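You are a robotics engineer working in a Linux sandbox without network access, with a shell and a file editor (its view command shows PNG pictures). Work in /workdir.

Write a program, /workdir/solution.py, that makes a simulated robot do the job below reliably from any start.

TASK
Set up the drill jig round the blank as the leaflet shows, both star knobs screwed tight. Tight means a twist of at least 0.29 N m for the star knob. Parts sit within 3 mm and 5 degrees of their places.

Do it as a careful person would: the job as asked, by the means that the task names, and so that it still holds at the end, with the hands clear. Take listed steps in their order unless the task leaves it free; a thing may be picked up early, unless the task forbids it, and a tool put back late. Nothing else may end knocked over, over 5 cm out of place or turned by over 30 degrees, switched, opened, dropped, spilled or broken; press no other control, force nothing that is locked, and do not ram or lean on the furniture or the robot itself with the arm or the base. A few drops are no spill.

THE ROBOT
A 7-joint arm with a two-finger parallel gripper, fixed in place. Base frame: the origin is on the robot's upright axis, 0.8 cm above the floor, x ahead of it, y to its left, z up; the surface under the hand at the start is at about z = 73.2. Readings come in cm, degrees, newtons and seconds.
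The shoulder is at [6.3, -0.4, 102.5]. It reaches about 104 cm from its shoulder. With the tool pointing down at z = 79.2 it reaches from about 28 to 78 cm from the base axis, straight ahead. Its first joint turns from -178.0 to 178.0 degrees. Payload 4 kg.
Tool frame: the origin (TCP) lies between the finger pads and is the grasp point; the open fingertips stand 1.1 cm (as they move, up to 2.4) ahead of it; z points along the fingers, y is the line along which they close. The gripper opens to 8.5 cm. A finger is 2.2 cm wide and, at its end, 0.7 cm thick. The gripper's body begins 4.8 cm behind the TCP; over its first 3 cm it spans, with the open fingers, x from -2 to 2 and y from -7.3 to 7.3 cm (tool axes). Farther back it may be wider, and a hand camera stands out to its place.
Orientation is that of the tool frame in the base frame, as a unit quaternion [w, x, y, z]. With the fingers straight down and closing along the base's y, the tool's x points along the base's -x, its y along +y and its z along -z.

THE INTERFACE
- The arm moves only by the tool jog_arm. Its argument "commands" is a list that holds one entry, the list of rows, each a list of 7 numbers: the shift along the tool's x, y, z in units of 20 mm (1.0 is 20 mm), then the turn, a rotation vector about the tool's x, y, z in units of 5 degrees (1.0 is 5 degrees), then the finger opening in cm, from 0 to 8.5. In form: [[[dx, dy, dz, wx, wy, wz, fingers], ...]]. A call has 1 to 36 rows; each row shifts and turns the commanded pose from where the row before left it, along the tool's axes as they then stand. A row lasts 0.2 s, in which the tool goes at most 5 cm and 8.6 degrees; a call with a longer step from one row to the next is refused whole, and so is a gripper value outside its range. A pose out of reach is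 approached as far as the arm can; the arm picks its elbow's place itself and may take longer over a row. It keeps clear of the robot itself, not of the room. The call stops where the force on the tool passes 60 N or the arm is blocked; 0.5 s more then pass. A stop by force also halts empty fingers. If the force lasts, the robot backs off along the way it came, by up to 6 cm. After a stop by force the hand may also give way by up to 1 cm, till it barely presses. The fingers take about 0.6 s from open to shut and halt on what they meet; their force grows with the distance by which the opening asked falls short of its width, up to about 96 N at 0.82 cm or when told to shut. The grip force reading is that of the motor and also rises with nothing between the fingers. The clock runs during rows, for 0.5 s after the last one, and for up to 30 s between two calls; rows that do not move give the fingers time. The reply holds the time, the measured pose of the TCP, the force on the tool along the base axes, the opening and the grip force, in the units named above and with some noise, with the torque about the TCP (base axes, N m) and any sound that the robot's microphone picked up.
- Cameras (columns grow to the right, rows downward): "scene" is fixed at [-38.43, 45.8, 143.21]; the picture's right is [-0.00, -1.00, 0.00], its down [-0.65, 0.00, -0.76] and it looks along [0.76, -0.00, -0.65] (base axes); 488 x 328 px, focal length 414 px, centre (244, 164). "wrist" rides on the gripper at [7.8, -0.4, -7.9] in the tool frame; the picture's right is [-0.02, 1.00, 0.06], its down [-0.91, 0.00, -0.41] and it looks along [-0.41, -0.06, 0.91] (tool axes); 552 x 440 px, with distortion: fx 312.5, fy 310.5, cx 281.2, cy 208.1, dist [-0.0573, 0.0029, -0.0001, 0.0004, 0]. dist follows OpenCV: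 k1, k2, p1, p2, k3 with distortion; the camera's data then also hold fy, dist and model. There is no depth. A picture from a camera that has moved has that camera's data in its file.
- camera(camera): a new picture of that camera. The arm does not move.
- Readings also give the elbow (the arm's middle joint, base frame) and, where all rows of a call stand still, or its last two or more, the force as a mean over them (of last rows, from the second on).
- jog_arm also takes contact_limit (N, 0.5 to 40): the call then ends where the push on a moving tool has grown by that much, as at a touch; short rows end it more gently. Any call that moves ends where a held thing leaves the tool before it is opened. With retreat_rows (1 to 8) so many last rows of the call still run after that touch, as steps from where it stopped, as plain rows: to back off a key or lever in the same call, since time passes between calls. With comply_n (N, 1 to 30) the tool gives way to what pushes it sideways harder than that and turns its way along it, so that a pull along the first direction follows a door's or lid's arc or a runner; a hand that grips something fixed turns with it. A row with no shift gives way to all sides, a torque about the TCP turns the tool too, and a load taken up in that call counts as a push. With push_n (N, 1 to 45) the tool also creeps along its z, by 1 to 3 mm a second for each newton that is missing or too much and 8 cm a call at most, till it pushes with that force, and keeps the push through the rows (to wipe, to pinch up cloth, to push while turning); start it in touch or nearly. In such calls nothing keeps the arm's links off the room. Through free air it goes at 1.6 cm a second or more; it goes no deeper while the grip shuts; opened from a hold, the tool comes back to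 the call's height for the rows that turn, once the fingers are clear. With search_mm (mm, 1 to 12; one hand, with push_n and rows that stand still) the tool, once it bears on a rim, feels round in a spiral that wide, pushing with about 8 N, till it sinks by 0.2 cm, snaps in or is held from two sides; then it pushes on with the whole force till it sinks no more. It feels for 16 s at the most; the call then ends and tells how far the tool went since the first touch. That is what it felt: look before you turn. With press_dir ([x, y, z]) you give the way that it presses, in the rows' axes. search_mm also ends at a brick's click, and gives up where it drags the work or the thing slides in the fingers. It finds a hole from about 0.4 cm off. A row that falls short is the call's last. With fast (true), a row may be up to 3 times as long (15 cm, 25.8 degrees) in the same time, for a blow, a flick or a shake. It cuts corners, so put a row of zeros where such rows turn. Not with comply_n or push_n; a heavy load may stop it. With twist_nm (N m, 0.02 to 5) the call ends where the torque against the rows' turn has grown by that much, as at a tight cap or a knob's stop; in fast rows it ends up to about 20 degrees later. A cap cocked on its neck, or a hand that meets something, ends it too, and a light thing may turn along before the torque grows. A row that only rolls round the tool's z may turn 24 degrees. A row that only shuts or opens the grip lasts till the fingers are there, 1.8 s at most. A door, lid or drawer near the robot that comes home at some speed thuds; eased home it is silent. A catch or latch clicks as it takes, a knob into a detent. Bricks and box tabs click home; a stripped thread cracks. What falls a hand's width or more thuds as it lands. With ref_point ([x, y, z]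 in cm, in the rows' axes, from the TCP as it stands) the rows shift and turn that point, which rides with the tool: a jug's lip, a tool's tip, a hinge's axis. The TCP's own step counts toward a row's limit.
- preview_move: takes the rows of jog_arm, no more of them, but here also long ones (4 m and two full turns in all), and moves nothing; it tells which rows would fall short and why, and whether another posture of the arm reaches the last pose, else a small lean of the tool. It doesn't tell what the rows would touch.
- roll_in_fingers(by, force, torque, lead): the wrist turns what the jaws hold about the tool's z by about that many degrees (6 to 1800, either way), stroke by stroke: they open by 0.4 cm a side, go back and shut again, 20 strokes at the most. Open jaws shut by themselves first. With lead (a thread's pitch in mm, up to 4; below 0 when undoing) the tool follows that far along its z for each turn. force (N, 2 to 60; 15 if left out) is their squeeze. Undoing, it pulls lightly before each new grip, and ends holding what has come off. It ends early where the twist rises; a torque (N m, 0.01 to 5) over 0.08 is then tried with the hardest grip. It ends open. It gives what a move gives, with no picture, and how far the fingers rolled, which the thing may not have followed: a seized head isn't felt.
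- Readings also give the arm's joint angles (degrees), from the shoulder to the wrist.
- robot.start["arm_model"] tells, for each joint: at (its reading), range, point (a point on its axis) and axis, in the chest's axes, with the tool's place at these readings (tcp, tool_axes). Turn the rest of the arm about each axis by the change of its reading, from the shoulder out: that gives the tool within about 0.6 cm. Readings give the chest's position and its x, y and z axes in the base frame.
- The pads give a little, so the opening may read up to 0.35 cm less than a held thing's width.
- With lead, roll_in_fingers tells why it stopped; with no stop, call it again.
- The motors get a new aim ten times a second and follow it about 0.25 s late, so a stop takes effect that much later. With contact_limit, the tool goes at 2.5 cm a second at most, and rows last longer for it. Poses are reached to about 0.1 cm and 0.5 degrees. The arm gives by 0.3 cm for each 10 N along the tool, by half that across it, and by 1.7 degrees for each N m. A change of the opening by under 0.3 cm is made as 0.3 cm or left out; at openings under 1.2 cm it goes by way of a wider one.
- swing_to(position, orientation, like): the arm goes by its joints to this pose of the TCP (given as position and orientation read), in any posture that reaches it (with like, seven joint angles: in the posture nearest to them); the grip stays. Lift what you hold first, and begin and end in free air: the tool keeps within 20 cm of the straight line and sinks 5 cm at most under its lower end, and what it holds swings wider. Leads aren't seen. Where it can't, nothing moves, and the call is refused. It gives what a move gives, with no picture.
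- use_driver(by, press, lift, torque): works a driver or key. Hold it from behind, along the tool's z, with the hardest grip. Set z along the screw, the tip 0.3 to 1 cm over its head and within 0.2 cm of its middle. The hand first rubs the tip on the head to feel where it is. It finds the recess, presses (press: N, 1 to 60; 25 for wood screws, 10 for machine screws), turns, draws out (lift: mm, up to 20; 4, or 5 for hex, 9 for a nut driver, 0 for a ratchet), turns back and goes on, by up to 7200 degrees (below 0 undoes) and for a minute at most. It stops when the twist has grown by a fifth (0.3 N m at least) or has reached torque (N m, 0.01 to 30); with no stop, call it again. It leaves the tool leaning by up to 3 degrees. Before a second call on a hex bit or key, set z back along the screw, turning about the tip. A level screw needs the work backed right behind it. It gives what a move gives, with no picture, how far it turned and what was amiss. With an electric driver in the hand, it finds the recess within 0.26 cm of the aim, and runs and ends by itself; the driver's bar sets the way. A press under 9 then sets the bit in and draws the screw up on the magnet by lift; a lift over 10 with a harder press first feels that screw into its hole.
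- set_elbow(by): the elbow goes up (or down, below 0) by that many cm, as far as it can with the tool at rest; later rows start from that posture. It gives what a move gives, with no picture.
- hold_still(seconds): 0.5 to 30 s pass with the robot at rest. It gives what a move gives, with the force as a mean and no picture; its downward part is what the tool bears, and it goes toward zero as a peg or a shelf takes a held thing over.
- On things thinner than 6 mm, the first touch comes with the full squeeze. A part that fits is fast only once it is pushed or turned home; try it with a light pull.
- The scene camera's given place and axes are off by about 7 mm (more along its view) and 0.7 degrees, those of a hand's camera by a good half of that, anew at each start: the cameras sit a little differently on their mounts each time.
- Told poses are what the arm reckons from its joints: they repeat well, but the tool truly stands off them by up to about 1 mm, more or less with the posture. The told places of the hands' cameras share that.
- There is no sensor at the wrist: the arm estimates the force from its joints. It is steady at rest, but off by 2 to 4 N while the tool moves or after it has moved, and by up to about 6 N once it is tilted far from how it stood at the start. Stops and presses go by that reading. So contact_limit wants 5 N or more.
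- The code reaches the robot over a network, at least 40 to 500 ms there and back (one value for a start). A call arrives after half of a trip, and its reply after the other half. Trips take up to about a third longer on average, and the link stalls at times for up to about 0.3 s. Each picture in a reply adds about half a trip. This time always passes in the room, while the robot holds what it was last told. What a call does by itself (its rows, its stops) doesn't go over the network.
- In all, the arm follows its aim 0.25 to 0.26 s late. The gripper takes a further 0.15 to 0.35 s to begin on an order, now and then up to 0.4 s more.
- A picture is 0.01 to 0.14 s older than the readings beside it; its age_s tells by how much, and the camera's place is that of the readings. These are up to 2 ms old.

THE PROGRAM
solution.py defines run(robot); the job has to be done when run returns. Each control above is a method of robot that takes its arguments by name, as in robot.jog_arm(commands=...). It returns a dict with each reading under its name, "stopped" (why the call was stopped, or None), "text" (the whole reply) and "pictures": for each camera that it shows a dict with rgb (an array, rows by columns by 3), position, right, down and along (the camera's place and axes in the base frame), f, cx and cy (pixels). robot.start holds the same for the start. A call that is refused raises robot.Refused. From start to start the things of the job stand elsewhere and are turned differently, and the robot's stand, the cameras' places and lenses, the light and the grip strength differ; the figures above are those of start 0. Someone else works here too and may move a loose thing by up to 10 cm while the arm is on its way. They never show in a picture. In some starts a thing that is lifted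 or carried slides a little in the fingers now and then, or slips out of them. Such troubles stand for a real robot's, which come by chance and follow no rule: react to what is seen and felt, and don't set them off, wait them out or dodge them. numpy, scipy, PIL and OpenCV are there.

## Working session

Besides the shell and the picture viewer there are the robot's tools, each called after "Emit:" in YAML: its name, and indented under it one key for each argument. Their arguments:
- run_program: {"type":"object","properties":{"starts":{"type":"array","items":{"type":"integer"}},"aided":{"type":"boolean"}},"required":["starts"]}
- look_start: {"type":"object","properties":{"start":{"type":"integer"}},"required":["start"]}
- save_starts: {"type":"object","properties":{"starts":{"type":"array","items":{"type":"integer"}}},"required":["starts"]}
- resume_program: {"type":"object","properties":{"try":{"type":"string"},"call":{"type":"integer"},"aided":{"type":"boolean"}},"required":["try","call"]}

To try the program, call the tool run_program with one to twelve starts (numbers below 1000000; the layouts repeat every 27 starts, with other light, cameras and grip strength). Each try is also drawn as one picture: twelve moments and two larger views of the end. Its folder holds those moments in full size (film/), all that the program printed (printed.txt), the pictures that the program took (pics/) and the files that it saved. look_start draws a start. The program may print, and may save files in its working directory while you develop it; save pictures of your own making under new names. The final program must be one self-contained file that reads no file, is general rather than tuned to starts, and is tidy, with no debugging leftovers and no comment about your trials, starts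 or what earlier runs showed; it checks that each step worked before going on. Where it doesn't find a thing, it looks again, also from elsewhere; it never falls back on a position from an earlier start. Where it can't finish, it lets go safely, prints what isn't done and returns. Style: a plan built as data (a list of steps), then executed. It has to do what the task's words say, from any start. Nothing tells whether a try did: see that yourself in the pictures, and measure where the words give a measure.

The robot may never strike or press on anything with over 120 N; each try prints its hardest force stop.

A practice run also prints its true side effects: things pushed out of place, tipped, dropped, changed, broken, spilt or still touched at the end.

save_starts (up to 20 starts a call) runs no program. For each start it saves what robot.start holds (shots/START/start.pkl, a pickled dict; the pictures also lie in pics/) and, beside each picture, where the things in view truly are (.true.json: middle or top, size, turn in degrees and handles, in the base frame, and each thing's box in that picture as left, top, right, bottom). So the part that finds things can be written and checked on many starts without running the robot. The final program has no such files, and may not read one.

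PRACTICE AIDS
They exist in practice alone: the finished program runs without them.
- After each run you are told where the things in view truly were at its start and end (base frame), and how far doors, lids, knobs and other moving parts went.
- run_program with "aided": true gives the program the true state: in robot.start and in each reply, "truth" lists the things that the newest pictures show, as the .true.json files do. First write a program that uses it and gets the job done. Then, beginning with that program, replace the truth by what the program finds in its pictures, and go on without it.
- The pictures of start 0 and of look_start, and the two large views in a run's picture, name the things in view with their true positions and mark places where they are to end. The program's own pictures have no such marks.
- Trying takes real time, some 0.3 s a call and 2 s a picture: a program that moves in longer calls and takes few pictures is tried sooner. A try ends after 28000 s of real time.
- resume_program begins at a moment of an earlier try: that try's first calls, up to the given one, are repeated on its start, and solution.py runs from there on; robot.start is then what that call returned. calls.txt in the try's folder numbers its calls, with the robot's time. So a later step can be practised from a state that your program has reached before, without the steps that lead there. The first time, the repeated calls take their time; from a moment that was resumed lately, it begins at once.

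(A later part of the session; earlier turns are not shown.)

Emit:
run_program:
  starts: [4,13,14,18,8,24,5,16,22,26,11,23]
  aided: true

```text
start 4: the program ran to its end; ended at 1533 s after 505 calls; force stops 0; side effects: none; picture: runs/013_start4/film.png
truly, at the start (base frame, cm): jig base middle [56.3, 22.6, 78.6], turned -79.0 degrees; locating pin middle [39.0, 28.7, 76.5], turned 47.0 degrees; rest button middle [48.9, -10.9, 76.0], turned -22.0 degrees; locating pin middle [33.2, 36.9, 76.5], turned 113.0 degrees; rest button middle [66.3, 18.7, 76.0], turned 83.0 degrees; aluminium blank middle [54.3, 0.8, 75.4], turned -97.0 degrees; bush plate middle [44.6, 17.7, 76.4], turned 88.0 degrees; gold drill bush middle [46.7, -1.7, 76.0], turned -146.0 degrees; black drill bush middle [58.8, 48.3, 76.0], turned -48.0 degrees; black drill bush middle [64.9, 25.2, 76.0], turned 37.0 degrees; gold drill bush middle [43.8, 41.8, 76.0], turned -145.0 degrees; spacer middle [61.7, 2.3, 76.3], turned 93.0 degrees; thick washer middle [56.9, 40.8, 76.4], turned -163.0 degrees; spacer middle [54.8, 54.7, 76.3], turned -102.0 degrees; thick washer middle [48.6, 38.3, 76.4], turned 10.0 degrees; star knob middle [44.5, 48.8, 76.4], turned 64.0 degrees
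truly, at the end (base frame, cm): jig base middle [56.2, 22.5, 78.6], turned -79.0 degrees; aluminium blank middle [56.3, 22.6, 78.9], turned -79.0 degrees; bush plate middle [56.2, 22.6, 80.3], turned 101.0 degrees; gold drill bush middle [55.4, 26.9, 80.8], turned -124.0 degrees; black drill bush middle [55.9, 24.0, 80.8], turned 28.0 degrees; black drill bush middle [56.5, 21.2, 80.8], turned 78.0 degrees; gold drill bush middle [57.1, 18.3, 80.8], turned -146.0 degrees; thick washer middle [54.3, 31.8, 81.1], turned 149.0 degrees; spacer middle [54.4, 31.8, 78.2], turned -60.0 degrees; thick washer middle [58.0, 13.3, 81.1], turned -130.0 degrees; star knob middle [54.4, 31.8, 83.0], turned 102.0 degrees; star knob middle [58.1, 13.3, 83.0], turned 66.0 degrees; washer pegs middle [52.7, 39.5, 75.6], turned -163.0 degrees; drill jig leaflet middle [77.1, 26.3, 87.5], turned -76.0 degrees; plate rest middle [44.5, 14.8, 75.3], turned -94.0 degrees; pin rail middle [36.8, 43.1, 75.4], turned -79.0 degrees
Picture 2 of the leaflet: the rest button left the fingers.
Picture 4 of the leaflet: the blank is not in its seat.
Picture 4 of the leaflet: the blank is not in its seat.
Picture 4 of the leaflet: the blank is not in its seat.
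Picture 7 of the leaflet: the black bush left the fingers.
The jig is set up and both knobs are tight.

start 13: the program ran to its end; ended at 834 s after 266 calls; force stops 0; side effects: none; picture: runs/013_start13/film.png
truly, at the start (base frame, cm): jig base middle [59.1, 16.6, 77.9], turned -73.0 degrees; locating pin middle [48.3, 39.6, 75.9], turned 166.0 degrees; rest button middle [54.0, 29.7, 75.4], turned 4.0 degrees; locating pin middle [35.5, 38.6, 75.9], turned 156.0 degrees; rest button middle [56.4, 0.1, 75.4], turned 55.0 degrees; aluminium blank middle [61.2, -9.6, 74.8], turned 95.0 degrees; bush plate middle [45.7, 6.3, 75.9], turned 104.0 degrees; gold drill bush middle [48.2, 28.1, 75.4], turned 139.0 degrees; black drill bush middle [53.1, 40.0, 75.4], turned 173.0 degrees; black drill bush middle [68.6, -15.1, 75.4], turned -15.0 degrees; gold drill bush middle [67.6, 17.6, 75.4], turned -18.0 degrees; spacer middle [66.3, 23.9, 75.7], turned 158.0 degrees; thick washer middle [71.1, 46.9, 75.9], turned -169.0 degrees; spacer middle [59.2, 38.5, 75.7], turned 93.0 degrees; thick washer middle [62.8, 44.8, 75.9], turned 21.0 degrees; star knob middle [50.2, -12.1, 75.8], turned 94.0 degrees
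truly, at the end (base frame, cm): jig base middle [59.1, 16.6, 77.9], turned -73.0 degrees; aluminium blank middle [59.1, 16.6, 77.8], turned -73.0 degrees; bush plate middle [59.1, 16.6, 79.6], turned -73.0 degrees; gold drill bush middle [60.4, 12.5, 80.0], turned 126.0 degrees; black drill bush middle [59.5, 15.3, 80.0], turned -122.0 degrees; black drill bush middle [58.7, 18.0, 80.0], turned 99.0 degrees; gold drill bush middle [57.8, 20.7, 80.0], turned -61.0 degrees; thick washer middle [56.3, 25.3, 80.3], turned -122.0 degrees; spacer middle [56.4, 25.3, 77.5], turned 154.0 degrees; thick washer middle [61.8, 7.8, 80.3], turned -50.0 degrees; star knob middle [56.4, 25.3, 82.2], turned 130.0 degrees; star knob middle [61.8, 7.9, 82.2], turned -32.0 degrees; drill jig leaflet middle [80.2, 20.9, 87.8], turned -77.0 degrees; pin rail middle [39.3, 35.8, 74.9], turned -84.0 degrees; plate rest middle [46.4, 7.7, 74.8], turned -87.0 degrees; washer pegs middle [66.9, 45.8, 75.1], turned -168.0 degrees
The jig is set up and both knobs are tight.

start 14: the program ran to its end; ended at 1075 s after 325 calls; force stops 0; side effects: none; picture: runs/013_start14/film.png
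truly, at the start (base frame, cm): jig base middle [36.4, 63.3, 77.5], turned -44.0 degrees; locating pin middle [21.9, 64.5, 75.6], turned 9.0 degrees; rest button middle [42.0, 43.8, 75.1], turned 91.0 degrees; locating pin middle [36.1, 36.6, 75.6], turned 163.0 degrees; rest button middle [23.6, 74.4, 75.1], turned 56.0 degrees; aluminium blank middle [14.0, 76.6, 74.6], turned -28.0 degrees; bush plate middle [27.8, 46.4, 75.8], turned 141.0 degrees; gold drill bush middle [52.3, 30.7, 75.1], turned 151.0 degrees; black drill bush middle [45.2, 35.3, 75.1], turned 62.0 degrees; black drill bush middle [11.8, 65.3, 75.1], turned -161.0 degrees; gold drill bush middle [16.3, 87.0, 75.1], turned -43.0 degrees; spacer middle [38.0, 46.5, 75.5], turned -32.0 degrees; thick washer middle [47.9, 41.6, 75.7], turned -31.0 degrees; spacer middle [57.2, 51.6, 75.5], turned -173.0 degrees; thick washer middle [54.9, 36.6, 75.7], turned 134.0 degrees; star knob middle [7.5, 70.1, 75.5], turned 88.0 degrees
truly, at the end (base frame, cm): jig base middle [34.8, 62.4, 77.5], turned -45.0 degrees; aluminium blank middle [34.8, 62.4, 77.5], turned -45.0 degrees; bush plate middle [34.8, 62.4, 79.1], turned 135.0 degrees; gold drill bush middle [32.0, 65.3, 79.5], turned 172.0 degrees; black drill bush middle [33.9, 63.4, 79.5], turned 158.0 degrees; black drill bush middle [35.8, 61.5, 79.5], turned -109.0 degrees; gold drill bush middle [37.7, 59.6, 79.5], turned -112.0 degrees; spacer middle [40.9, 56.3, 77.2], turned 43.0 degrees; thick washer middle [40.9, 56.3, 79.8], turned -2.0 degrees; thick washer middle [28.8, 68.5, 79.8], turned -173.0 degrees; star knob middle [28.8, 68.5, 81.6], turned 114.0 degrees; star knob middle [40.9, 56.3, 81.6], turned 168.0 degrees; drill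 jig leaflet middle [47.4, 77.2, 88.1], turned -36.0 degrees; plate rest middle [26.0, 47.5, 74.7], turned -33.0 degrees; pin rail middle [6.8, 62.1, 74.7], turned -36.0 degrees; washer pegs middle [51.3, 39.1, 75.0], turned -35.0 degrees
Picture 9 of the leaflet: the jig is not where it was.
Picture 9 of the leaflet: the jig is not where it was.
The jig is set up and both knobs are tight.

start 18: the program ran to its end; ended at 895 s after 257 calls; force stops 0; side effects: none; picture: runs/013_start18/film.png
truly, at the start (base frame, cm): jig base middle [43.5, 42.3, 78.0], turned -62.0 degrees; locating pin middle [17.1, 46.1, 75.9], turned 86.0 degrees; rest button middle [37.2, 58.3, 75.4], turned 68.0 degrees; locating pin middle [60.6, 29.9, 75.9], turned -53.0 degrees; rest button middle [45.6, 10.2, 75.4], turned -90.0 degrees; aluminium blank middle [27.9, 65.0, 74.8], turned -50.0 degrees; bush plate middle [27.5, 35.9, 75.8], turned 125.0 degrees; gold drill bush middle [38.6, 68.9, 75.4], turned 11.0 degrees; black drill bush middle [49.3, 48.8, 75.4], turned -166.0 degrees; black drill bush middle [27.0, 47.0, 75.4], turned 68.0 degrees; gold drill bush middle [30.1, 43.4, 75.4], turned 42.0 degrees; spacer middle [35.4, 38.7, 75.7], turned -60.0 degrees; thick washer middle [47.3, 19.1, 76.0], turned -22.0 degrees; spacer middle [21.2, 60.5, 75.7], turned 82.0 degrees; thick washer middle [53.9, 13.5, 76.0], turned -27.0 degrees; star knob middle [62.2, 21.7, 75.8], turned 21.0 degrees
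truly, at the end (base frame, cm): jig base middle [43.5, 42.3, 78.0], turned -62.0 degrees; rest button middle [45.1, 43.2, 76.1], turned -47.0 degrees; aluminium blank middle [43.5, 42.3, 78.0], turned -62.0 degrees; bush plate middle [43.5, 42.3, 79.8], turned 118.0 degrees; gold drill bush middle [41.4, 46.3, 80.3], turned 32.0 degrees; black drill bush middle [44.2, 41.0, 80.3], turned -139.0 degrees; black drill bush middle [42.8, 43.7, 80.3], turned 163.0 degrees; gold drill bush middle [45.6, 38.4, 80.3], turned 4.0 degrees; thick washer middle [48.0, 33.8, 80.6], turned 0.0 degrees; spacer middle [38.9, 50.8, 77.7], turned 118.0 degrees; thick washer middle [39.0, 50.8, 80.6], turned -1.0 degrees; star knob middle [39.0, 50.8, 82.6], turned -133.0 degrees; star knob middle [48.0, 33.8, 82.6], turned 83.0 degrees; drill jig leaflet middle [59.9, 54.7, 86.8], turned -54.0 degrees; plate rest middle [29.9, 34.3, 74.7], turned -53.0 degrees; pin rail middle [16.3, 54.8, 74.8], turned -55.0 degrees
The jig is set up and both knobs are tight.

start 8: the program ran to its end; ended at 823 s after 313 calls; force stops 0; side effects: none; picture: runs/013_start8/film.png
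truly, at the start (base frame, cm): jig base middle [47.1, 42.1, 78.4], turned -38.0 degrees; locating pin middle [23.6, 37.3, 76.2], turned 53.0 degrees; rest button middle [32.5, 67.6, 75.7], turned 143.0 degrees; locating pin middle [45.3, 29.6, 76.2], turned -134.0 degrees; rest button middle [20.6, 42.0, 75.7], turned 161.0 degrees; aluminium blank middle [29.3, 56.9, 75.1], turned -57.0 degrees; bush plate middle [35.4, 30.9, 76.1], turned 119.0 degrees; gold drill bush middle [56.4, 29.7, 75.7], turned 85.0 degrees; black drill bush middle [48.4, 51.1, 75.7], turned -148.0 degrees; black drill bush middle [23.3, 53.7, 75.7], turned 133.0 degrees; gold drill bush middle [28.8, 47.1, 75.7], turned -132.0 degrees; spacer middle [51.9, 14.0, 76.1], turned 27.0 degrees; thick washer middle [55.7, 20.0, 76.3], turned -61.0 degrees; spacer middle [48.4, 23.8, 76.1], turned -138.0 degrees; thick washer middle [59.3, 13.1, 76.3], turned 142.0 degrees; star knob middle [42.9, 69.7, 76.2], turned -129.0 degrees
truly, at the end (base frame, cm): jig base middle [47.1, 42.1, 78.4], turned -38.0 degrees; aluminium blank middle [47.1, 42.1, 78.4], turned 142.0 degrees; bush plate middle [47.1, 42.1, 80.2], turned -38.0 degrees; black drill bush middle [48.4, 51.1, 75.7], turned -148.0 degrees; black drill bush middle [23.3, 53.7, 75.7], turned 133.0 degrees; gold drill bush middle [28.8, 47.1, 75.7], turned -132.0 degrees; spacer middle [39.4, 48.1, 78.0], turned 141.0 degrees; thick washer middle [55.7, 20.0, 76.3], turned -61.0 degrees; thick washer middle [59.3, 13.1, 76.3], turned 142.0 degrees; star knob middle [42.9, 69.7, 76.2], turned -129.0 degrees; star knob middle [43.6, 17.2, 76.2], turned 14.0 degrees; pin rail middle [18.7, 50.8, 75.2], turned -49.0 degrees; plate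 rest middle [34.9, 33.1, 75.0], turned -49.0 degrees; drill jig leaflet middle [63.7, 54.9, 87.3], turned -47.0 degrees
Picture 4 of the leaflet: the blank is not where it was.
Picture 7 of the leaflet: the gold bush is not where it was.
Picture 7 of the leaflet: the gold bush is not where it was.
Picture 7 of the leaflet: the gold bush is not where it was.
Picture 7 of the leaflet: the gold bush is not where it was.
Picture 7 of the leaflet: the gold bush is not where it was.
Picture 7 of the leaflet: the gold bush is not where it was.
Stopped. Not fitted: gold bush, black bush, black bush, washer, washer, star knob, star knob

start 24: the program ran to its end; ended at 1015 s after 269 calls; force stops 0; side effects: none; picture: runs/013_start24/film.png
truly, at the start (base frame, cm): jig base middle [57.5, 32.7, 77.7], turned -70.0 degrees; locating pin middle [71.2, 5.5, 75.7], turned -47.0 degrees; rest button middle [45.5, 45.0, 75.3], turned -105.0 degrees; locating pin middle [45.9, 39.3, 75.7], turned 99.0 degrees; rest button middle [45.8, 61.2, 75.3], turned -62.0 degrees; aluminium blank middle [53.8, 52.1, 74.7], turned -43.0 degrees; bush plate middle [43.4, 26.5, 75.9], turned 100.0 degrees; gold drill bush middle [67.4, 63.0, 75.3], turned -152.0 degrees; black drill bush middle [39.2, 38.3, 75.3], turned -157.0 degrees; black drill bush middle [35.0, 48.6, 75.3], turned -14.0 degrees; gold drill bush middle [84.0, 11.1, 75.3], turned -46.0 degrees; spacer middle [64.5, 14.7, 75.6], turned -154.0 degrees; thick washer middle [54.7, 10.6, 75.8], turned 97.0 degrees; spacer middle [47.1, 50.8, 75.6], turned 30.0 degrees; thick washer middle [57.5, 2.8, 75.8], turned -84.0 degrees; star knob middle [50.5, 2.0, 75.7], turned 154.0 degrees
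truly, at the end (base frame, cm): jig base middle [57.4, 32.6, 77.7], turned -69.0 degrees; aluminium blank middle [57.4, 32.6, 77.6], turned -69.0 degrees; bush plate middle [57.4, 32.6, 79.3], turned 111.0 degrees; gold drill bush middle [58.8, 28.8, 79.7], turned -57.0 degrees; black drill bush middle [57.9, 31.3, 79.7], turned -77.0 degrees; black drill bush middle [56.9, 33.9, 79.7], turned 52.0 degrees; gold drill bush middle [55.9, 36.4, 79.7], turned -24.0 degrees; thick washer middle [60.5, 24.4, 80.0], turned 132.0 degrees; thick washer middle [54.3, 40.8, 80.0], turned -18.0 degrees; star knob middle [60.5, 24.4, 81.8], turned -18.0 degrees; star knob middle [54.3, 40.7, 81.8], turned -125.0 degrees; plate rest middle [46.0, 25.7, 74.8], turned -75.0 degrees; pin rail middle [38.9, 51.8, 75.9], turned -75.0 degrees; drill jig leaflet middle [78.4, 40.9, 86.7], turned -74.0 degrees; washer pegs middle [56.1, 6.7, 75.0], turned -70.0 degrees
The jig is set up and both knobs are tight.

start 5: the program ran to its end; ended at 940 s after 274 calls; force stops 1, the hardest at 60 N; side effects: none; picture: runs/013_start5/film.png
truly, at the start (base frame, cm): jig base middle [40.8, 50.1, 77.6], turned -35.0 degrees; locating pin middle [31.8, 64.9, 75.6], turned 142.0 degrees; rest button middle [18.6, 58.7, 75.1], turned 162.0 degrees; locating pin middle [22.3, 60.6, 75.6], turned 135.0 degrees; rest button middle [26.6, 54.9, 75.1], turned 71.0 degrees; aluminium blank middle [22.3, 69.8, 74.6], turned -29.0 degrees; bush plate middle [27.3, 39.1, 75.6], turned 140.0 degrees; gold drill bush middle [36.5, 82.2, 75.1], turned -18.0 degrees; black drill bush middle [18.5, 64.3, 75.1], turned -139.0 degrees; black drill bush middle [60.2, 37.9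, 75.1], turned 77.0 degrees; gold drill bush middle [38.6, 42.3, 75.1], turned 89.0 degrees; spacer middle [31.5, 47.6, 75.5], turned -35.0 degrees; thick washer middle [47.3, 35.6, 75.8], turned 145.0 degrees; spacer middle [45.7, 21.3, 75.5], turned -168.0 degrees; thick washer middle [54.7, 32.1, 75.8], turned -35.0 degrees; star knob middle [41.5, 37.5, 75.6], turned -49.0 degrees
truly, at the end (base frame, cm): jig base middle [40.8, 50.1, 77.6], turned -34.0 degrees; aluminium blank middle [40.9, 50.0, 77.6], turned 146.0 degrees; bush plate middle [40.9, 50.1, 79.3], turned -34.0 degrees; gold drill bush middle [37.3, 52.5, 79.8], turned -52.0 degrees; black drill bush middle [39.7, 50.9, 79.8], turned -67.0 degrees; black drill bush middle [42.0, 49.3, 79.8], turned 11.0 degrees; gold drill bush middle [44.4, 47.7, 79.8], turned 69.0 degrees; thick washer middle [48.3, 44.9, 80.1], turned 82.0 degrees; thick washer middle [33.4, 55.2, 80.1], turned 6.0 degrees; star knob middle [48.4, 44.9, 81.9], turned 178.0 degrees; star knob middle [33.3, 55.2, 81.9], turned -120.0 degrees; plate rest middle [28.6, 41.0, 74.6], turned -52.0 degrees; drill jig leaflet middle [54.9, 63.4, 86.8], turned -44.0 degrees; pin rail middle [12.6, 58.8, 75.8], turned -46.0 degrees; washer pegs middle [51.0, 33.8, 74.9], turned -25.0 degrees
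The jig is set up and both knobs are tight.

start 16: the program ran to its end; ended at 1074 s after 312 calls; force stops 0; side effects: none; picture: runs/013_start16/film.png
truly, at the start (base frame, cm): jig base middle [39.7, 57.6, 77.5], turned -38.0 degrees; locating pin middle [1.0, 63.5, 75.4], turned 24.0 degrees; rest button middle [30.6, 54.2, 74.9], turned 130.0 degrees; locating pin middle [26.2, 43.0, 75.4], turned -127.0 degrees; rest button middle [52.9, 48.4, 74.9], turned 168.0 degrees; aluminium blank middle [47.7, 35.0, 74.4], turned 167.0 degrees; bush plate middle [29.5, 46.8, 75.4], turned 146.0 degrees; gold drill bush middle [14.8, 71.7, 74.9], turned -93.0 degrees; black drill bush middle [43.5, 43.5, 74.9], turned 129.0 degrees; black drill bush middle [18.8, 49.9, 74.9], turned -57.0 degrees; gold drill bush middle [71.4, 50.2, 74.9], turned -62.0 degrees; spacer middle [23.8, 73.2, 75.3], turned -116.0 degrees; thick washer middle [21.6, 60.6, 75.4], turned 54.0 degrees; spacer middle [34.7, 52.2, 75.3], turned -89.0 degrees; thick washer middle [26.6, 67.4, 75.4], turned -125.0 degrees; star knob middle [23.3, 86.4, 75.4], turned 52.0 degrees
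truly, at the end (base frame, cm): jig base middle [39.6, 57.5, 77.5], turned -39.0 degrees; aluminium blank middle [39.6, 57.5, 77.4], turned -39.0 degrees; bush plate middle [39.5, 57.5, 79.2], turned 141.0 degrees; gold drill bush middle [42.9, 54.8, 79.6], turned -118.0 degrees; black drill bush middle [40.6, 56.6, 79.6], turned -136.0 degrees; black drill bush middle [38.4, 58.4, 79.6], turned 8.0 degrees; gold drill bush middle [36.2, 60.2, 79.6], turned -34.0 degrees; thick washer middle [46.7, 51.6, 79.9], turned -13.0 degrees; spacer middle [46.7, 51.7, 77.1], turned -8.0 degrees; thick washer middle [32.4, 63.3, 79.9], turned 179.0 degrees; star knob middle [32.4, 63.3, 81.8], turned -51.0 degrees; star knob middle [46.7, 51.7, 81.8], turned 40.0 degrees; washer pegs middle [24.1, 63.9, 74.6], turned 54.0 degrees; drill jig leaflet middle [49.4, 73.0, 86.6], turned -44.0 degrees; plate rest middle [30.9, 46.5, 74.3], turned -37.0 degrees; pin rail middle [11.1, 61.0, 74.4], turned -37.0 degrees
Picture 2 of the leaflet: the fingers missed the rest button.
The jig is set up and both knobs are tight.

start 22: the program ran to its end; ended at 1288 s after 417 calls; force stops 0; side effects: none; picture: runs/013_start22/film.png
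truly, at the start (base frame, cm): jig base middle [47.0, 50.8, 77.4], turned 121.0 degrees; locating pin middle [16.3, 66.4, 75.5], turned -75.0 degrees; rest button middle [59.4, 33.9, 75.0], turned 82.0 degrees; locating pin middle [23.3, 48.7, 75.5], turned -149.0 degrees; rest button middle [44.8, 37.5, 75.0], turned -76.0 degrees; aluminium blank middle [27.8, 75.3, 74.4], turned -46.0 degrees; bush plate middle [37.0, 33.4, 75.6], turned -54.0 degrees; gold drill bush middle [27.3, 58.4, 75.0], turned -17.0 degrees; black drill bush middle [21.0, 60.7, 75.0], turned -10.0 degrees; black drill bush middle [47.9, 24.7, 75.0], turned 129.0 degrees; gold drill bush middle [37.3, 66.7, 75.0], turned 46.0 degrees; spacer middle [21.5, 65.7, 75.3], turned -143.0 degrees; thick washer middle [50.4, 28.7, 75.6], turned -40.0 degrees; spacer middle [70.5, 37.9, 75.3], turned -58.0 degrees; thick washer middle [57.5, 25.5, 75.6], turned 169.0 degrees; star knob middle [28.5, 48.4, 75.4], turned -30.0 degrees
truly, at the end (base frame, cm): jig base middle [46.9, 50.7, 77.4], turned 120.0 degrees; aluminium blank middle [47.0, 50.7, 77.5], turned -60.0 degrees; bush plate middle [46.9, 50.7, 79.1], turned -60.0 degrees; gold drill bush middle [44.9, 54.3, 79.5], turned -29.0 degrees; black drill bush middle [46.2, 51.9, 79.5], turned 45.0 degrees; black drill bush middle [47.6, 49.5, 79.5], turned 174.0 degrees; gold drill bush middle [49.0, 47.1, 79.5], turned 30.0 degrees; spacer middle [42.5, 58.4, 77.1], turned -112.0 degrees; thick washer middle [51.4, 43.0, 79.8], turned 6.0 degrees; thick washer middle [42.5, 58.3, 79.8], turned -160.0 degrees; star knob middle [51.4, 43.0, 81.6], turned 106.0 degrees; star knob middle [42.5, 58.3, 81.6], turned 175.0 degrees; drill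 jig leaflet middle [57.4, 66.7, 88.0], turned -46.0 degrees; plate rest middle [37.2, 36.0, 74.5], turned -61.0 degrees; pin rail middle [14.0, 58.1, 75.6], turned -52.0 degrees; washer pegs middle [53.9, 27.1, 74.8], turned -25.0 degrees
Picture 3 of the leaflet: the locating pin left the fingers.
Picture 3 of the leaflet: there is no free spot for the locating pin.
Picture 3 of the leaflet: there is no free spot for the locating pin.
Picture 7 of the leaflet: the black bush left the fingers.
The jig is set up and both knobs are tight.

start 26: the program ran to its end; ended at 869 s after 257 calls; force stops 0; side effects: none; picture: runs/013_start26/film.png
truly, at the start (base frame, cm): jig base middle [57.8, 30.2, 78.6], turned -37.0 degrees; locating pin middle [50.1, 10.4, 76.6], turned -10.0 degrees; rest button middle [57.6, 10.2, 76.1], turned 12.0 degrees; locating pin middle [80.8, 17.7, 76.6], turned 95.0 degrees; rest button middle [38.1, 51.2, 76.1], turned -148.0 degrees; aluminium blank middle [52.6, 67.3, 75.6], turned 21.0 degrees; bush plate middle [40.2, 28.2, 76.6], turned 140.0 degrees; gold drill bush middle [54.8, 20.9, 76.1], turned 22.0 degrees; black drill bush middle [41.3, 42.5, 76.1], turned -71.0 degrees; black drill bush middle [41.3, 58.7, 76.1], turned -45.0 degrees; gold drill bush middle [41.8, 48.0, 76.1], turned -139.0 degrees; spacer middle [57.7, 2.1, 76.4], turned 57.0 degrees; thick washer middle [68.9, 17.7, 76.8], turned -58.0 degrees; spacer middle [51.8, 53.4, 76.4], turned 32.0 degrees; thick washer middle [71.6, 10.1, 76.8], turned -98.0 degrees; star knob middle [48.7, 45.5, 76.5], turned -4.0 degrees
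truly, at the end (base frame, cm): jig base middle [57.7, 30.3, 78.6], turned -38.0 degrees; aluminium blank middle [57.7, 30.3, 78.5], turned -38.0 degrees; bush plate middle [57.8, 30.2, 80.2], turned 142.0 degrees; gold drill bush middle [61.1, 27.7, 80.6], turned 29.0 degrees; black drill bush middle [58.9, 29.4, 80.6], turned -154.0 degrees; black drill bush middle [56.7, 31.1, 80.6], turned -147.0 degrees; gold drill bush middle [54.5, 32.8, 80.6], turned -152.0 degrees; thick washer middle [64.7, 24.8, 80.9], turned -54.0 degrees; thick washer middle [50.7, 35.7, 80.9], turned -106.0 degrees; star knob middle [64.8, 24.8, 82.7], turned 20.0 degrees; star knob middle [50.7, 35.7, 82.7], turned 82.0 degrees; plate rest middle [42.4, 28.0, 75.6], turned -55.0 degrees; drill jig leaflet middle [72.6, 47.9, 87.6], turned -56.0 degrees; pin rail middle [28.0, 46.5, 76.7], turned -59.0 degrees; washer pegs middle [70.3, 13.9, 76.0], turned -70.0 degrees
The jig is set up and both knobs are tight.

start 11: the program ran to its end; ended at 941 s after 279 calls; force stops 0; side effects: none; picture: runs/013_start11/film.png
truly, at the start (base frame, cm): jig base middle [60.0, 19.7, 76.9], turned -92.0 degrees; locating pin middle [58.3, 48.7, 74.8], turned -94.0 degrees; rest button middle [38.4, -3.4, 74.3], turned 161.0 degrees; locating pin middle [46.0, 34.4, 74.8], turned 132.0 degrees; rest button middle [54.3, 43.1, 74.3], turned 61.0 degrees; aluminium blank middle [69.9, 40.6, 73.7], turned 68.0 degrees; bush plate middle [44.2, 20.2, 74.7], turned 87.0 degrees; gold drill bush middle [77.3, 44.2, 74.3], turned 94.0 degrees; black drill bush middle [61.0, 36.8, 74.3], turned -131.0 degrees; black drill bush middle [63.2, 46.2, 74.3], turned -13.0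 degrees; gold drill bush middle [59.0, 0.1, 74.3], turned -59.0 degrees; spacer middle [53.5, 37.9, 74.7], turned 86.0 degrees; thick washer middle [46.8, -0.3, 74.8], turned 88.0 degrees; spacer middle [54.5, -6.2, 74.7], turned -108.0 degrees; thick washer middle [44.5, -8.5, 74.8], turned 68.0 degrees; star knob middle [74.9, -10.6, 74.7], turned 20.0 degrees
truly, at the end (base frame, cm): jig base middle [60.0, 19.7, 76.9], turned -92.0 degrees; aluminium blank middle [60.0, 19.7, 76.9], turned 89.0 degrees; bush plate middle [60.0, 19.7, 78.6], turned 88.0 degrees; gold drill bush middle [60.2, 24.1, 79.1], turned 168.0 degrees; black drill bush middle [60.0, 18.3, 79.1], turned -87.0 degrees; black drill bush middle [60.1, 21.2, 79.1], turned 43.0 degrees; gold drill bush middle [59.9, 15.3, 79.1], turned -47.0 degrees; thick washer middle [59.7, 10.3, 79.4], turned 133.0 degrees; spacer middle [60.4, 29.1, 76.5], turned -23.0 degrees; thick washer middle [60.3, 29.1, 79.4], turned 126.0 degrees; star knob middle [59.7, 10.3, 81.3], turned -131.0 degrees; star knob middle [60.3, 29.1, 81.3], turned -78.0 degrees; plate rest middle [45.7, 19.9, 73.6], turned -110.0 degrees; drill jig leaflet middle [81.2, 16.4, 86.8], turned -102.0 degrees; pin rail middle [50.9, 47.4, 73.8], turned -102.0 degrees; washer pegs middle [45.7, -4.4, 74.0], turned -106.0 degrees
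The jig is set up and both knobs are tight.

start 23: the program ran to its end; ended at 506 s after 181 calls; force stops 0; side effects: none; picture: runs/013_start23/film.png
truly, at the start (base frame, cm): jig base middle [43.2, 48.6, 78.2], turned -54.0 degrees; locating pin middle [36.1, 42.5, 76.2], turned 168.0 degrees; rest button middle [48.4, 19.9, 75.7], turned -19.0 degrees; locating pin middle [24.1, 73.6, 76.2], turned 166.0 degrees; rest button middle [19.1, 70.3, 75.7], turned 26.0 degrees; aluminium blank middle [30.5, 73.1, 75.1], turned -63.0 degrees; bush plate middle [33.9, 33.2, 76.1], turned 125.0 degrees; gold drill bush middle [28.3, 65.4, 75.7], turned 178.0 degrees; black drill bush middle [58.9, 37.9, 75.7], turned 113.0 degrees; black drill bush middle [22.2, 45.2, 75.7], turned -22.0 degrees; gold drill bush middle [43.5, 61.5, 75.7], turned -59.0 degrees; spacer middle [25.2, 60.0, 76.0], turned -153.0 degrees; thick washer middle [54.9, 29.8, 76.3], turned 122.0 degrees; spacer middle [28.2, 52.2, 76.0], turned 126.0 degrees; thick washer middle [57.1, 21.8, 76.3], turned 84.0 degrees; star knob middle [54.6, 46.9, 76.1], turned 127.0 degrees
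truly, at the end (base frame, cm): jig base middle [43.2, 48.6, 78.2], turned -54.0 degrees; locating pin middle [36.1, 42.5, 76.2], turned 168.0 degrees; rest button middle [41.8, 47.6, 76.4], turned 9.0 degrees; locating pin middle [24.1, 73.6, 76.2], turned 166.0 degrees; rest button middle [42.5, 26.6, 75.4], turned 41.0 degrees; aluminium blank middle [30.5, 73.1, 75.1], turned -63.0 degrees; bush plate middle [33.9, 33.2, 76.1], turned 125.0 degrees; gold drill bush middle [28.3, 65.4, 75.7], turned 178.0 degrees; black drill bush middle [58.9, 37.9, 75.7], turned 113.0 degrees; black drill bush middle [22.2, 45.2, 75.7], turned -22.0 degrees; spacer middle [25.2, 60.0, 76.0], turned -153.0 degrees; thick washer middle [54.9, 29.8, 76.3], turned 122.0 degrees; spacer middle [28.2, 52.2, 76.0], turned 126.0 degrees; thick washer middle [57.1, 21.8, 76.3], turned 84.0 degrees; star knob middle [54.6, 46.9, 76.1], turned 127.0 degrees; star knob middle [41.0, 36.9, 76.1], turned 134.0 degrees
Picture 2 of the leaflet: the rest button is not where it was.
Picture 2 of the leaflet: the rest button left the fingers.
Picture 2 of the leaflet: the rest button cannot be reached.
Picture 2 of the leaflet: the rest button cannot be reached.
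Picture 2 of the leaflet: the rest button cannot be reached.
Picture 2 of the leaflet: the rest button cannot be reached.
Stopped. Not fitted: rest button, locating pin, locating pin, blank, spacer, spacer, bush plate, gold bush, gold bush, black bush, black bush, washer, washer, star knob, star knob
```

```bash
cd /workdir; cp -r src /workdir/dev/src_013; ls runs/013_start13 | head -20; cat dev/around.sh dev/span.sh dev/short.sh; cat runs/013_start13/printed.txt | tail -5
```

```text
calls.txt
film
film.png
log.pkl
log.txt
pics
printed.txt
solution.py
#!/bin/bash
# around.sh run start lines [nth PRINT]
f=/workdir/runs/$1_start$2/log.txt; n=$(grep -n PRINT $f | sed -n "${4:-1}p" | cut -d: -f1)
head -$n $f | tail -$3 | /workdir/dev/short.sh
#!/bin/bash
# span.sh run start from to : log lines between two calls, without the survey's
awk -v a=$3 -v b=$4 '/^    [0-9]+ /{n=$1} n>=a&&n<=b' /workdir/runs/$1_start$2/log.txt | /workdir/dev/short.sh | grep -vE "^ <|^ [0-9]+ pic| g8.5 ->" | cut -c1-${5:-140}
#!/bin/bash
sed -E "s/ J\[[^]]*\]//; s/ M\[[^]]*\]//; s/jog_ //; s/; the commanded.*//; s/'//g; s/contact_limit: /cl/; s/ +/ /g; s/\. / /g; s/\.\]/]/g; s/\[ /[/g; s/ \]/]/g; s/(refind|close_on|aligned) <[^>]*>/\1/; s/view => (None )?//; s/TRUE [a-z ]* err/ERR/; s/(rest|locating|jig|star) //g" | cut -c1-170
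The jig is set up and both knobs are tight.
```

View /workdir/runs/013_start13/film.png

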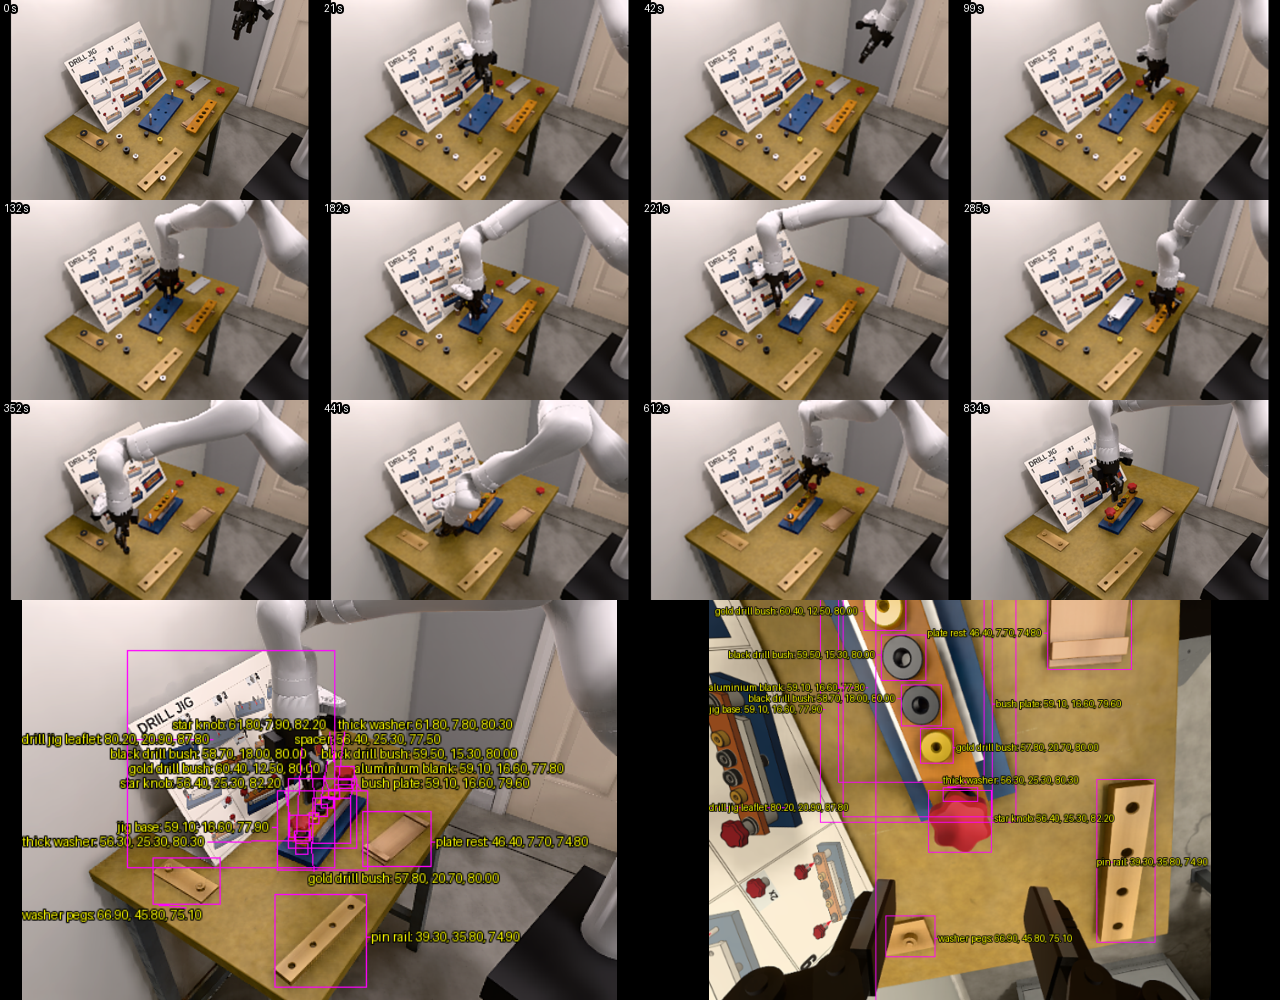

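```bash
cd /workdir && grep -nE "PRINT|^attempt|proud" runs/013_start4/log.txt | dev/short.sh | cut -c1-150 | head -40; dev/around.sh 013 4 75 2 | grep -vE "^ [0-9]+ pic"
```

```text
52:attempt #0:button
74: proud #0:button => 0.17 ERR [0.03 -0.01 -0.02] tilt 0 yaw 51.0
75:attempt #1:button
86:PRINT Picture 2 of the leaflet: the button left the fingers.
131:attempt #1:button
188: proud #1:button => 0.21 ERR [0.03 -0.05 -0.02] tilt 0 yaw -124.0
197: proud #1:button => 0.11 ERR [-0.09 -0.01 -0.02] tilt 0 yaw -124.0
198:attempt #2:pin
219: proud #2:pin => 0.01 ERR [0.07 -0.41 -0.52] tilt 12 yaw 101.0
220:attempt #3:pin
242: proud #3:pin => 0.33 ERR [0.04 -0.08 -0.52] tilt 1 yaw 151.0
251: proud #3:pin => 0.10 ERR [-0.15 -0.17 -0.32] tilt 8 yaw 150.0
252:attempt #4:blank
298: proud #4:blank => 0.49 ERR [0.09 -0.12 -0.3] tilt 2 yaw -78.0
307:PRINT Picture 4 of the leaflet: the blank is not in its seat.
347:attempt #4:blank
368:PRINT Picture 4 of the leaflet: the blank is not in its seat.
408:attempt #4:blank
429:PRINT Picture 4 of the leaflet: the blank is not in its seat.
469:attempt #4:blank
492: proud #4:blank => -0.38 ERR [-0.19 -0.18 -0] tilt 4 yaw -79.0
493:attempt #5:spacer
515: proud #5:spacer => -0.09 ERR [-0.05 -0.07 0.04] tilt 0 yaw -166.0
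516:attempt #6:spacer
537: proud #6:spacer => -0.19 ERR [0.06 -0.1 0.04] tilt 0 yaw -60.0
538:attempt #7:bush plate
559: proud #7:bush plate => 0.33 ERR [0.03 0.35 -0.01] tilt 0 yaw 101.0
568: proud #7:bush plate => 0.08 ERR [-0.02 0.07 -0.01] tilt 0 yaw 101.0
569:attempt #8:gold bush
590: proud #8:gold bush => 0.02 ERR [0.07 -0.03 -0.02] tilt 3 yaw -146.0
591:attempt #9:gold bush
612: proud #9:gold bush => -0.00 ERR [0.05 -0.07 -0.02] tilt 0 yaw -124.0
613:attempt #10:black bush
634: proud #10:black bush => -0.11 ERR [-0.01 -0.13 -0.02] tilt 1 yaw 78.0
635:attempt #11:black bush
646:PRINT Picture 7 of the leaflet: the black bush left the fingers.
681:attempt #11:black bush
702: proud #11:black bush => -0.11 ERR [0.01 -0.08 -0.02] tilt 0 yaw 28.0
703:attempt #12:washer
724: proud #12:washer => 0.12 ERR [0.03 -0.02 0.04] tilt 0 yaw -130.0
 track_<base [56.18 22.47 74.75] y101.3 t0.0 m0.97> ERR [-0.02 -0.03 -0.05] tilt 0 yaw -79.0
 146 t348 n1 g0.0 -> <[55 28.34 81.24] [84.89 -0.08 0.08]> F[2 -1 2] op1.88/33 
 147 t351 n14 g0.0 {cl8} -> <[55.06 28.34 80.28] [84.89 -0 0]> F[1 -1 2] op1.88/33 as was asked
 148 t369 n4 g0.0 {push_n: 10, search_mm: 3} -> <[55.07 28.23 79.77] [83.68 0.43 -0.38]> F[-2 -0 8] op1.84/33 
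 149 t374 n29 g0.0 {cl40} -> <[55.05 28.23 79.07] [84.16 0.34 -0.31]> F[-2 -2 6] op1.84/32 as was asked
 150 t375 n1 g2.9 -> <[55.15 28.35 79.02] [84.33 0.59 -0.54]> F[0 -1 4] op2.88/0 
 151 t377 n3 g2.9 -> <[55.1 28.3 83] [84.16 0.6 -0.54]> F[0 -3 -0] op2.92/0 
 track_<base [56.18 22.45 74.75] y101.2 t0.0 m0.78> ERR [-0.02 -0.05 -0.05] tilt 0 yaw -79.0
 proud #3:pin => 0.33 ERR [0.04 -0.08 -0.52] tilt 1 yaw 151.0
press #3:pin
 153 t379 n1 g0.0 -> <[55.12 28.28 82.99] [84.16 0.6 -0.54]> F[-0 -2 -1] op0.00/26 
 154 t380 n1 g0.0 -> <[55.03 28.19 82.89] [84.16 0.6 -0.54]> F[1 0 0] op0.00/26 
 155 t386 n36 g0.0 {cl40} -> <[55.39 28.36 81.75] [84.34 1.31 -1.8]> F[-1 -1 5] op0.00/26 as was asked
 156 t387 n1 g0.0 -> <[55.35 28.31 82.63] [84.18 1.47 -1.79]> F[1 -3 1] op0.00/26 
 157 t388 n3 g3.2 -> <[55.33 28.29 86.66] [84.18 1.47 -1.79]> F[-0 1 0] op3.19/0 
 track_<base [56.2 22.46 74.75] y101.3 t0.0 m0.84> ERR [-0 -0.04 -0.05] tilt 0 yaw -79.0
 proud #3:pin => 0.10 ERR [-0.15 -0.17 -0.32] tilt 8 yaw 150.0
attempt #4:blank
pick <blank [54.27 0.74 74.75] y82.8 t0.0 m1.00> #4:blank
 159 t392 n12 g8.5 -> <[54.33 0.72 81.57] [82.71 -0.09 0.08]> F[1 -1 1] op8.52/0 
 refind <blank [54.27 0.73 74.75] y82.8 t0.0 m0.93> ERR [-0.03 -0.07 0.05] tilt 0 yaw -97.0
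 161 t395 n2 g7.0 -> <[54.2 0.78 79.36] [82.71 -0.16 -0.01]> F[1 -0 -0] op7.03/0 
 162 t397 n6 g7.0 {cl12} -> <[54.32 0.71 76.89] [82.71 -0.09 0.08]> F[0 -1 2] op7.00/0 
 163 t399 n1 g0.0 -> <[54.32 0.7 76.93] [82.71 -0 0]> F[-0 -3 4] op5.69/33 
 close_on => None <blank [0.02 0 2.18] y-0.0 t180.0 m0.93>
insert #4:blank
 164 t405 n25 g0.0 -> <[56.11 22.38 82.12] [101.61 0.16 -0.02]> F[2 -1 -1] op5.69/32 
 see_held <blank [-0.02 -0 2.16] y-0.0 t179.6 m1.00><blank [56.11 22.37 79.96] y101.7 t0.2 m1.00>ERR [0.01 -0.03 -0.04] tilt 0 yaw -78.0
 track_<base [56.2 22.52 74.74] y101.3 t0.0 m0.99> ERR [0 0.02 -0.06] tilt 0 yaw -79.0
 166 t406 n1 g0.0 -> <[56.17 22.59 81.92] [101.03 0.16 -0.02]> F[1 -3 -2] op5.69/33 
 167 t408 n14 g0.0 {cl8} -> <[56.25 22.66 81.59] [100.87 -0.18 -0.15]> F[2 -1 -1] op5.69/32 as was asked
 168 t419 n4 g0.0 {push_n: 10, search_mm: 3} -> <[56.18 22.96 80.9] [101.29 -1.04 0.18]> F[1 -0 0] op5.64/32 ank and bears again, or is held from two sides
 169 t422 n18 g0.0 {cl18} -> <[56.19 22.91 80.63] [101.28 -0.81 0.08]> F[1 1 -2] op5.64/33 as was asked
 170 t423 n3 g0.0 -> <[56.15 22.95 82.06] [101.28 -0.81 0.08]> F[-0 -1 -3] op5.64/33 
 see_held <blank [-0.03 -0 2.1] y0.1 t178.9 m0.97><blank [56.16 22.89 79.96] y101.2 t1.9 m0.97>ERR [0.06 0.01 0.26] tilt 2 yaw -79.0
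 track_<base [56.2 22.5 74.74] y101.2 t0.0 m0.99> ERR [-0 0 -0.06] tilt 0 yaw -79.0
 172 t424 n1 g0.0 -> <[56.21 22.58 81.87] [101.45 0.9 -0.01]> F[1 0 -2] op5.64/32 
 173 t426 n14 g0.0 {cl8} -> <[56.23 22.54 81.56] [101.28 0.41 0.04]> F[0 -1 -0] op5.64/33 as was asked
 174 t430 n4 g0.0 {push_n: 10, search_mm: 4} -> <[56.25 22.79 80.58] [101.44 0.85 0.4]> F[0 -1 0] op5.64/33 ank and bears again, or is held from two sides
 175 t432 n16 g0.0 {cl18} -> <[56.27 22.8 80.58] [101.44 0.85 0.4]> F[0 -1 1] op5.64/33 as was asked
 176 t433 n3 g0.0 -> <[56.26 22.79 82.06] [101.44 0.93 0.31]> F[0 -2 -1] op5.64/33 
 see_held <blank [-0.05 -0 2.09] y0.1 t177.3 m0.98><blank [56.25 22.77 79.97] y101.3 t1.8 m0.98>ERR [0.05 -0.11 0.27] tilt 2 yaw -79.0
 track_<base [56.2 22.52 74.74] y101.2 t0.0 m0.99> ERR [-0 0.02 -0.06] tilt 0 yaw -79.0
 178 t435 n1 g0.0 -> <[56.26 22.49 81.81] [101.45 2.58 -0.26]> F[0 1 -2] op5.64/33 
 179 t437 n14 g0.0 {cl8} -> <[56.21 22.71 81.25] [101.61 2.58 -0.26]> F[1 1 1] op5.64/33 as was asked
 180 t440 n4 g0.0 {push_n: 10, search_mm: 5} -> <[56.24 22.7 80.55] [101.19 2.54 0.16]> F[2 -1 0] op5.64/33 ank and bears again, or is held from two sides
 181 t442 n16 g0.0 {cl18} -> <[56.27 22.7 80.55] [101.28 2.47 0.25]> F[1 -0 -1] op5.64/32 as was asked
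 182 t444 n3 g0.0 -> <[56.32 22.77 82.09] [101.28 2.45 0.08]> F[1 -1 -1] op5.64/33 
 see_held <blank [-0.05 -0 2.07] y0.1 t175.8 m0.98><blank [56.31 22.8 80.02] y101.2 t1.8 m0.98>ERR [0.11 -0.08 0.22] tilt 1 yaw -79.0
 track_<base [56.19 22.5 74.73] y101.1 t0.0 m1.00> ERR [-0.01 0 -0.07] tilt 0 yaw -79.0
 184 t445 n1 g0.0 -> <[56.15 22.36 81.78] [101.21 4.15 -0]> F[1 -1 -2] op5.64/33 
 185 t448 n13 g0.0 {cl8} -> <[56.18 22.47 80.94] [101.06 5.11 -0.25]> F[4 2 -2] op5.64/32 as was asked
 186 t465 n4 g0.0 {push_n: 10, search_mm: 6} -> <[56.17 22.53 80.39] [102.02 2.83 -0.22]> F[2 -4 2] op5.69/33 
 187 t468 n15 g0.0 {cl18} -> <[56.18 22.45 80.35] [102.03 2.8 -0.54]> F[0 -2 -2] op5.69/33 as was asked
 188 t469 n1 g6.8 -> <[56.21 22.53 80.35] [102.03 2.8 -0.54]> F[1 -3 1] op6.79/0 
 189 t470 n3 g6.8 -> <[56.2 22.57 84.34] [102.03 2.88 -0.47]> F[1 -3 0] op6.79/0 
 track_<base [56.19 22.48 74.77] y101.2 t0.0 m0.99> ERR [-0.01 -0.02 -0.03] tilt 0 yaw -79.0
 proud #4:blank => 0.49 ERR [0.09 -0.12 -0.3] tilt 2 yaw -78.0
press #4:blank
 191 t472 n1 g0.0 -> <[56.19 22.53 84.3] [102.03 2.8 -0.54]> F[1 -3 0] op0.00/23 
 192 t474 n2 g0.0 -> <[56.21 22.34 83.14] [102.03 2.81 -0.38]> F[0 -1 2] op0.00/23 
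 193 t480 n36 g0.0 {cl40} -> <[56.39 22.55 82.03] [101.88 2.23 -1.29]> F[-1 -2 4] op0.00/24 as was asked
 194 t481 n1 g0.0 -> <[56.49 22.47 82.88] [101.88 2.3 -1.38]> F[-0 1 3] op0.00/24 
 195 t482 n3 g7.0 -> <[56.44 22.51 86.98] [101.89 2.28 -1.54]> F[0 -1 1] op7.03/0 
 track_<base [56.2 22.51 74.77] y101.2 t0.0 m1.00> ERR [0 0.01 -0.03] tilt 0 yaw -79.0
PRINT Picture 4 of the leaflet: the blank is not in its seat.
```

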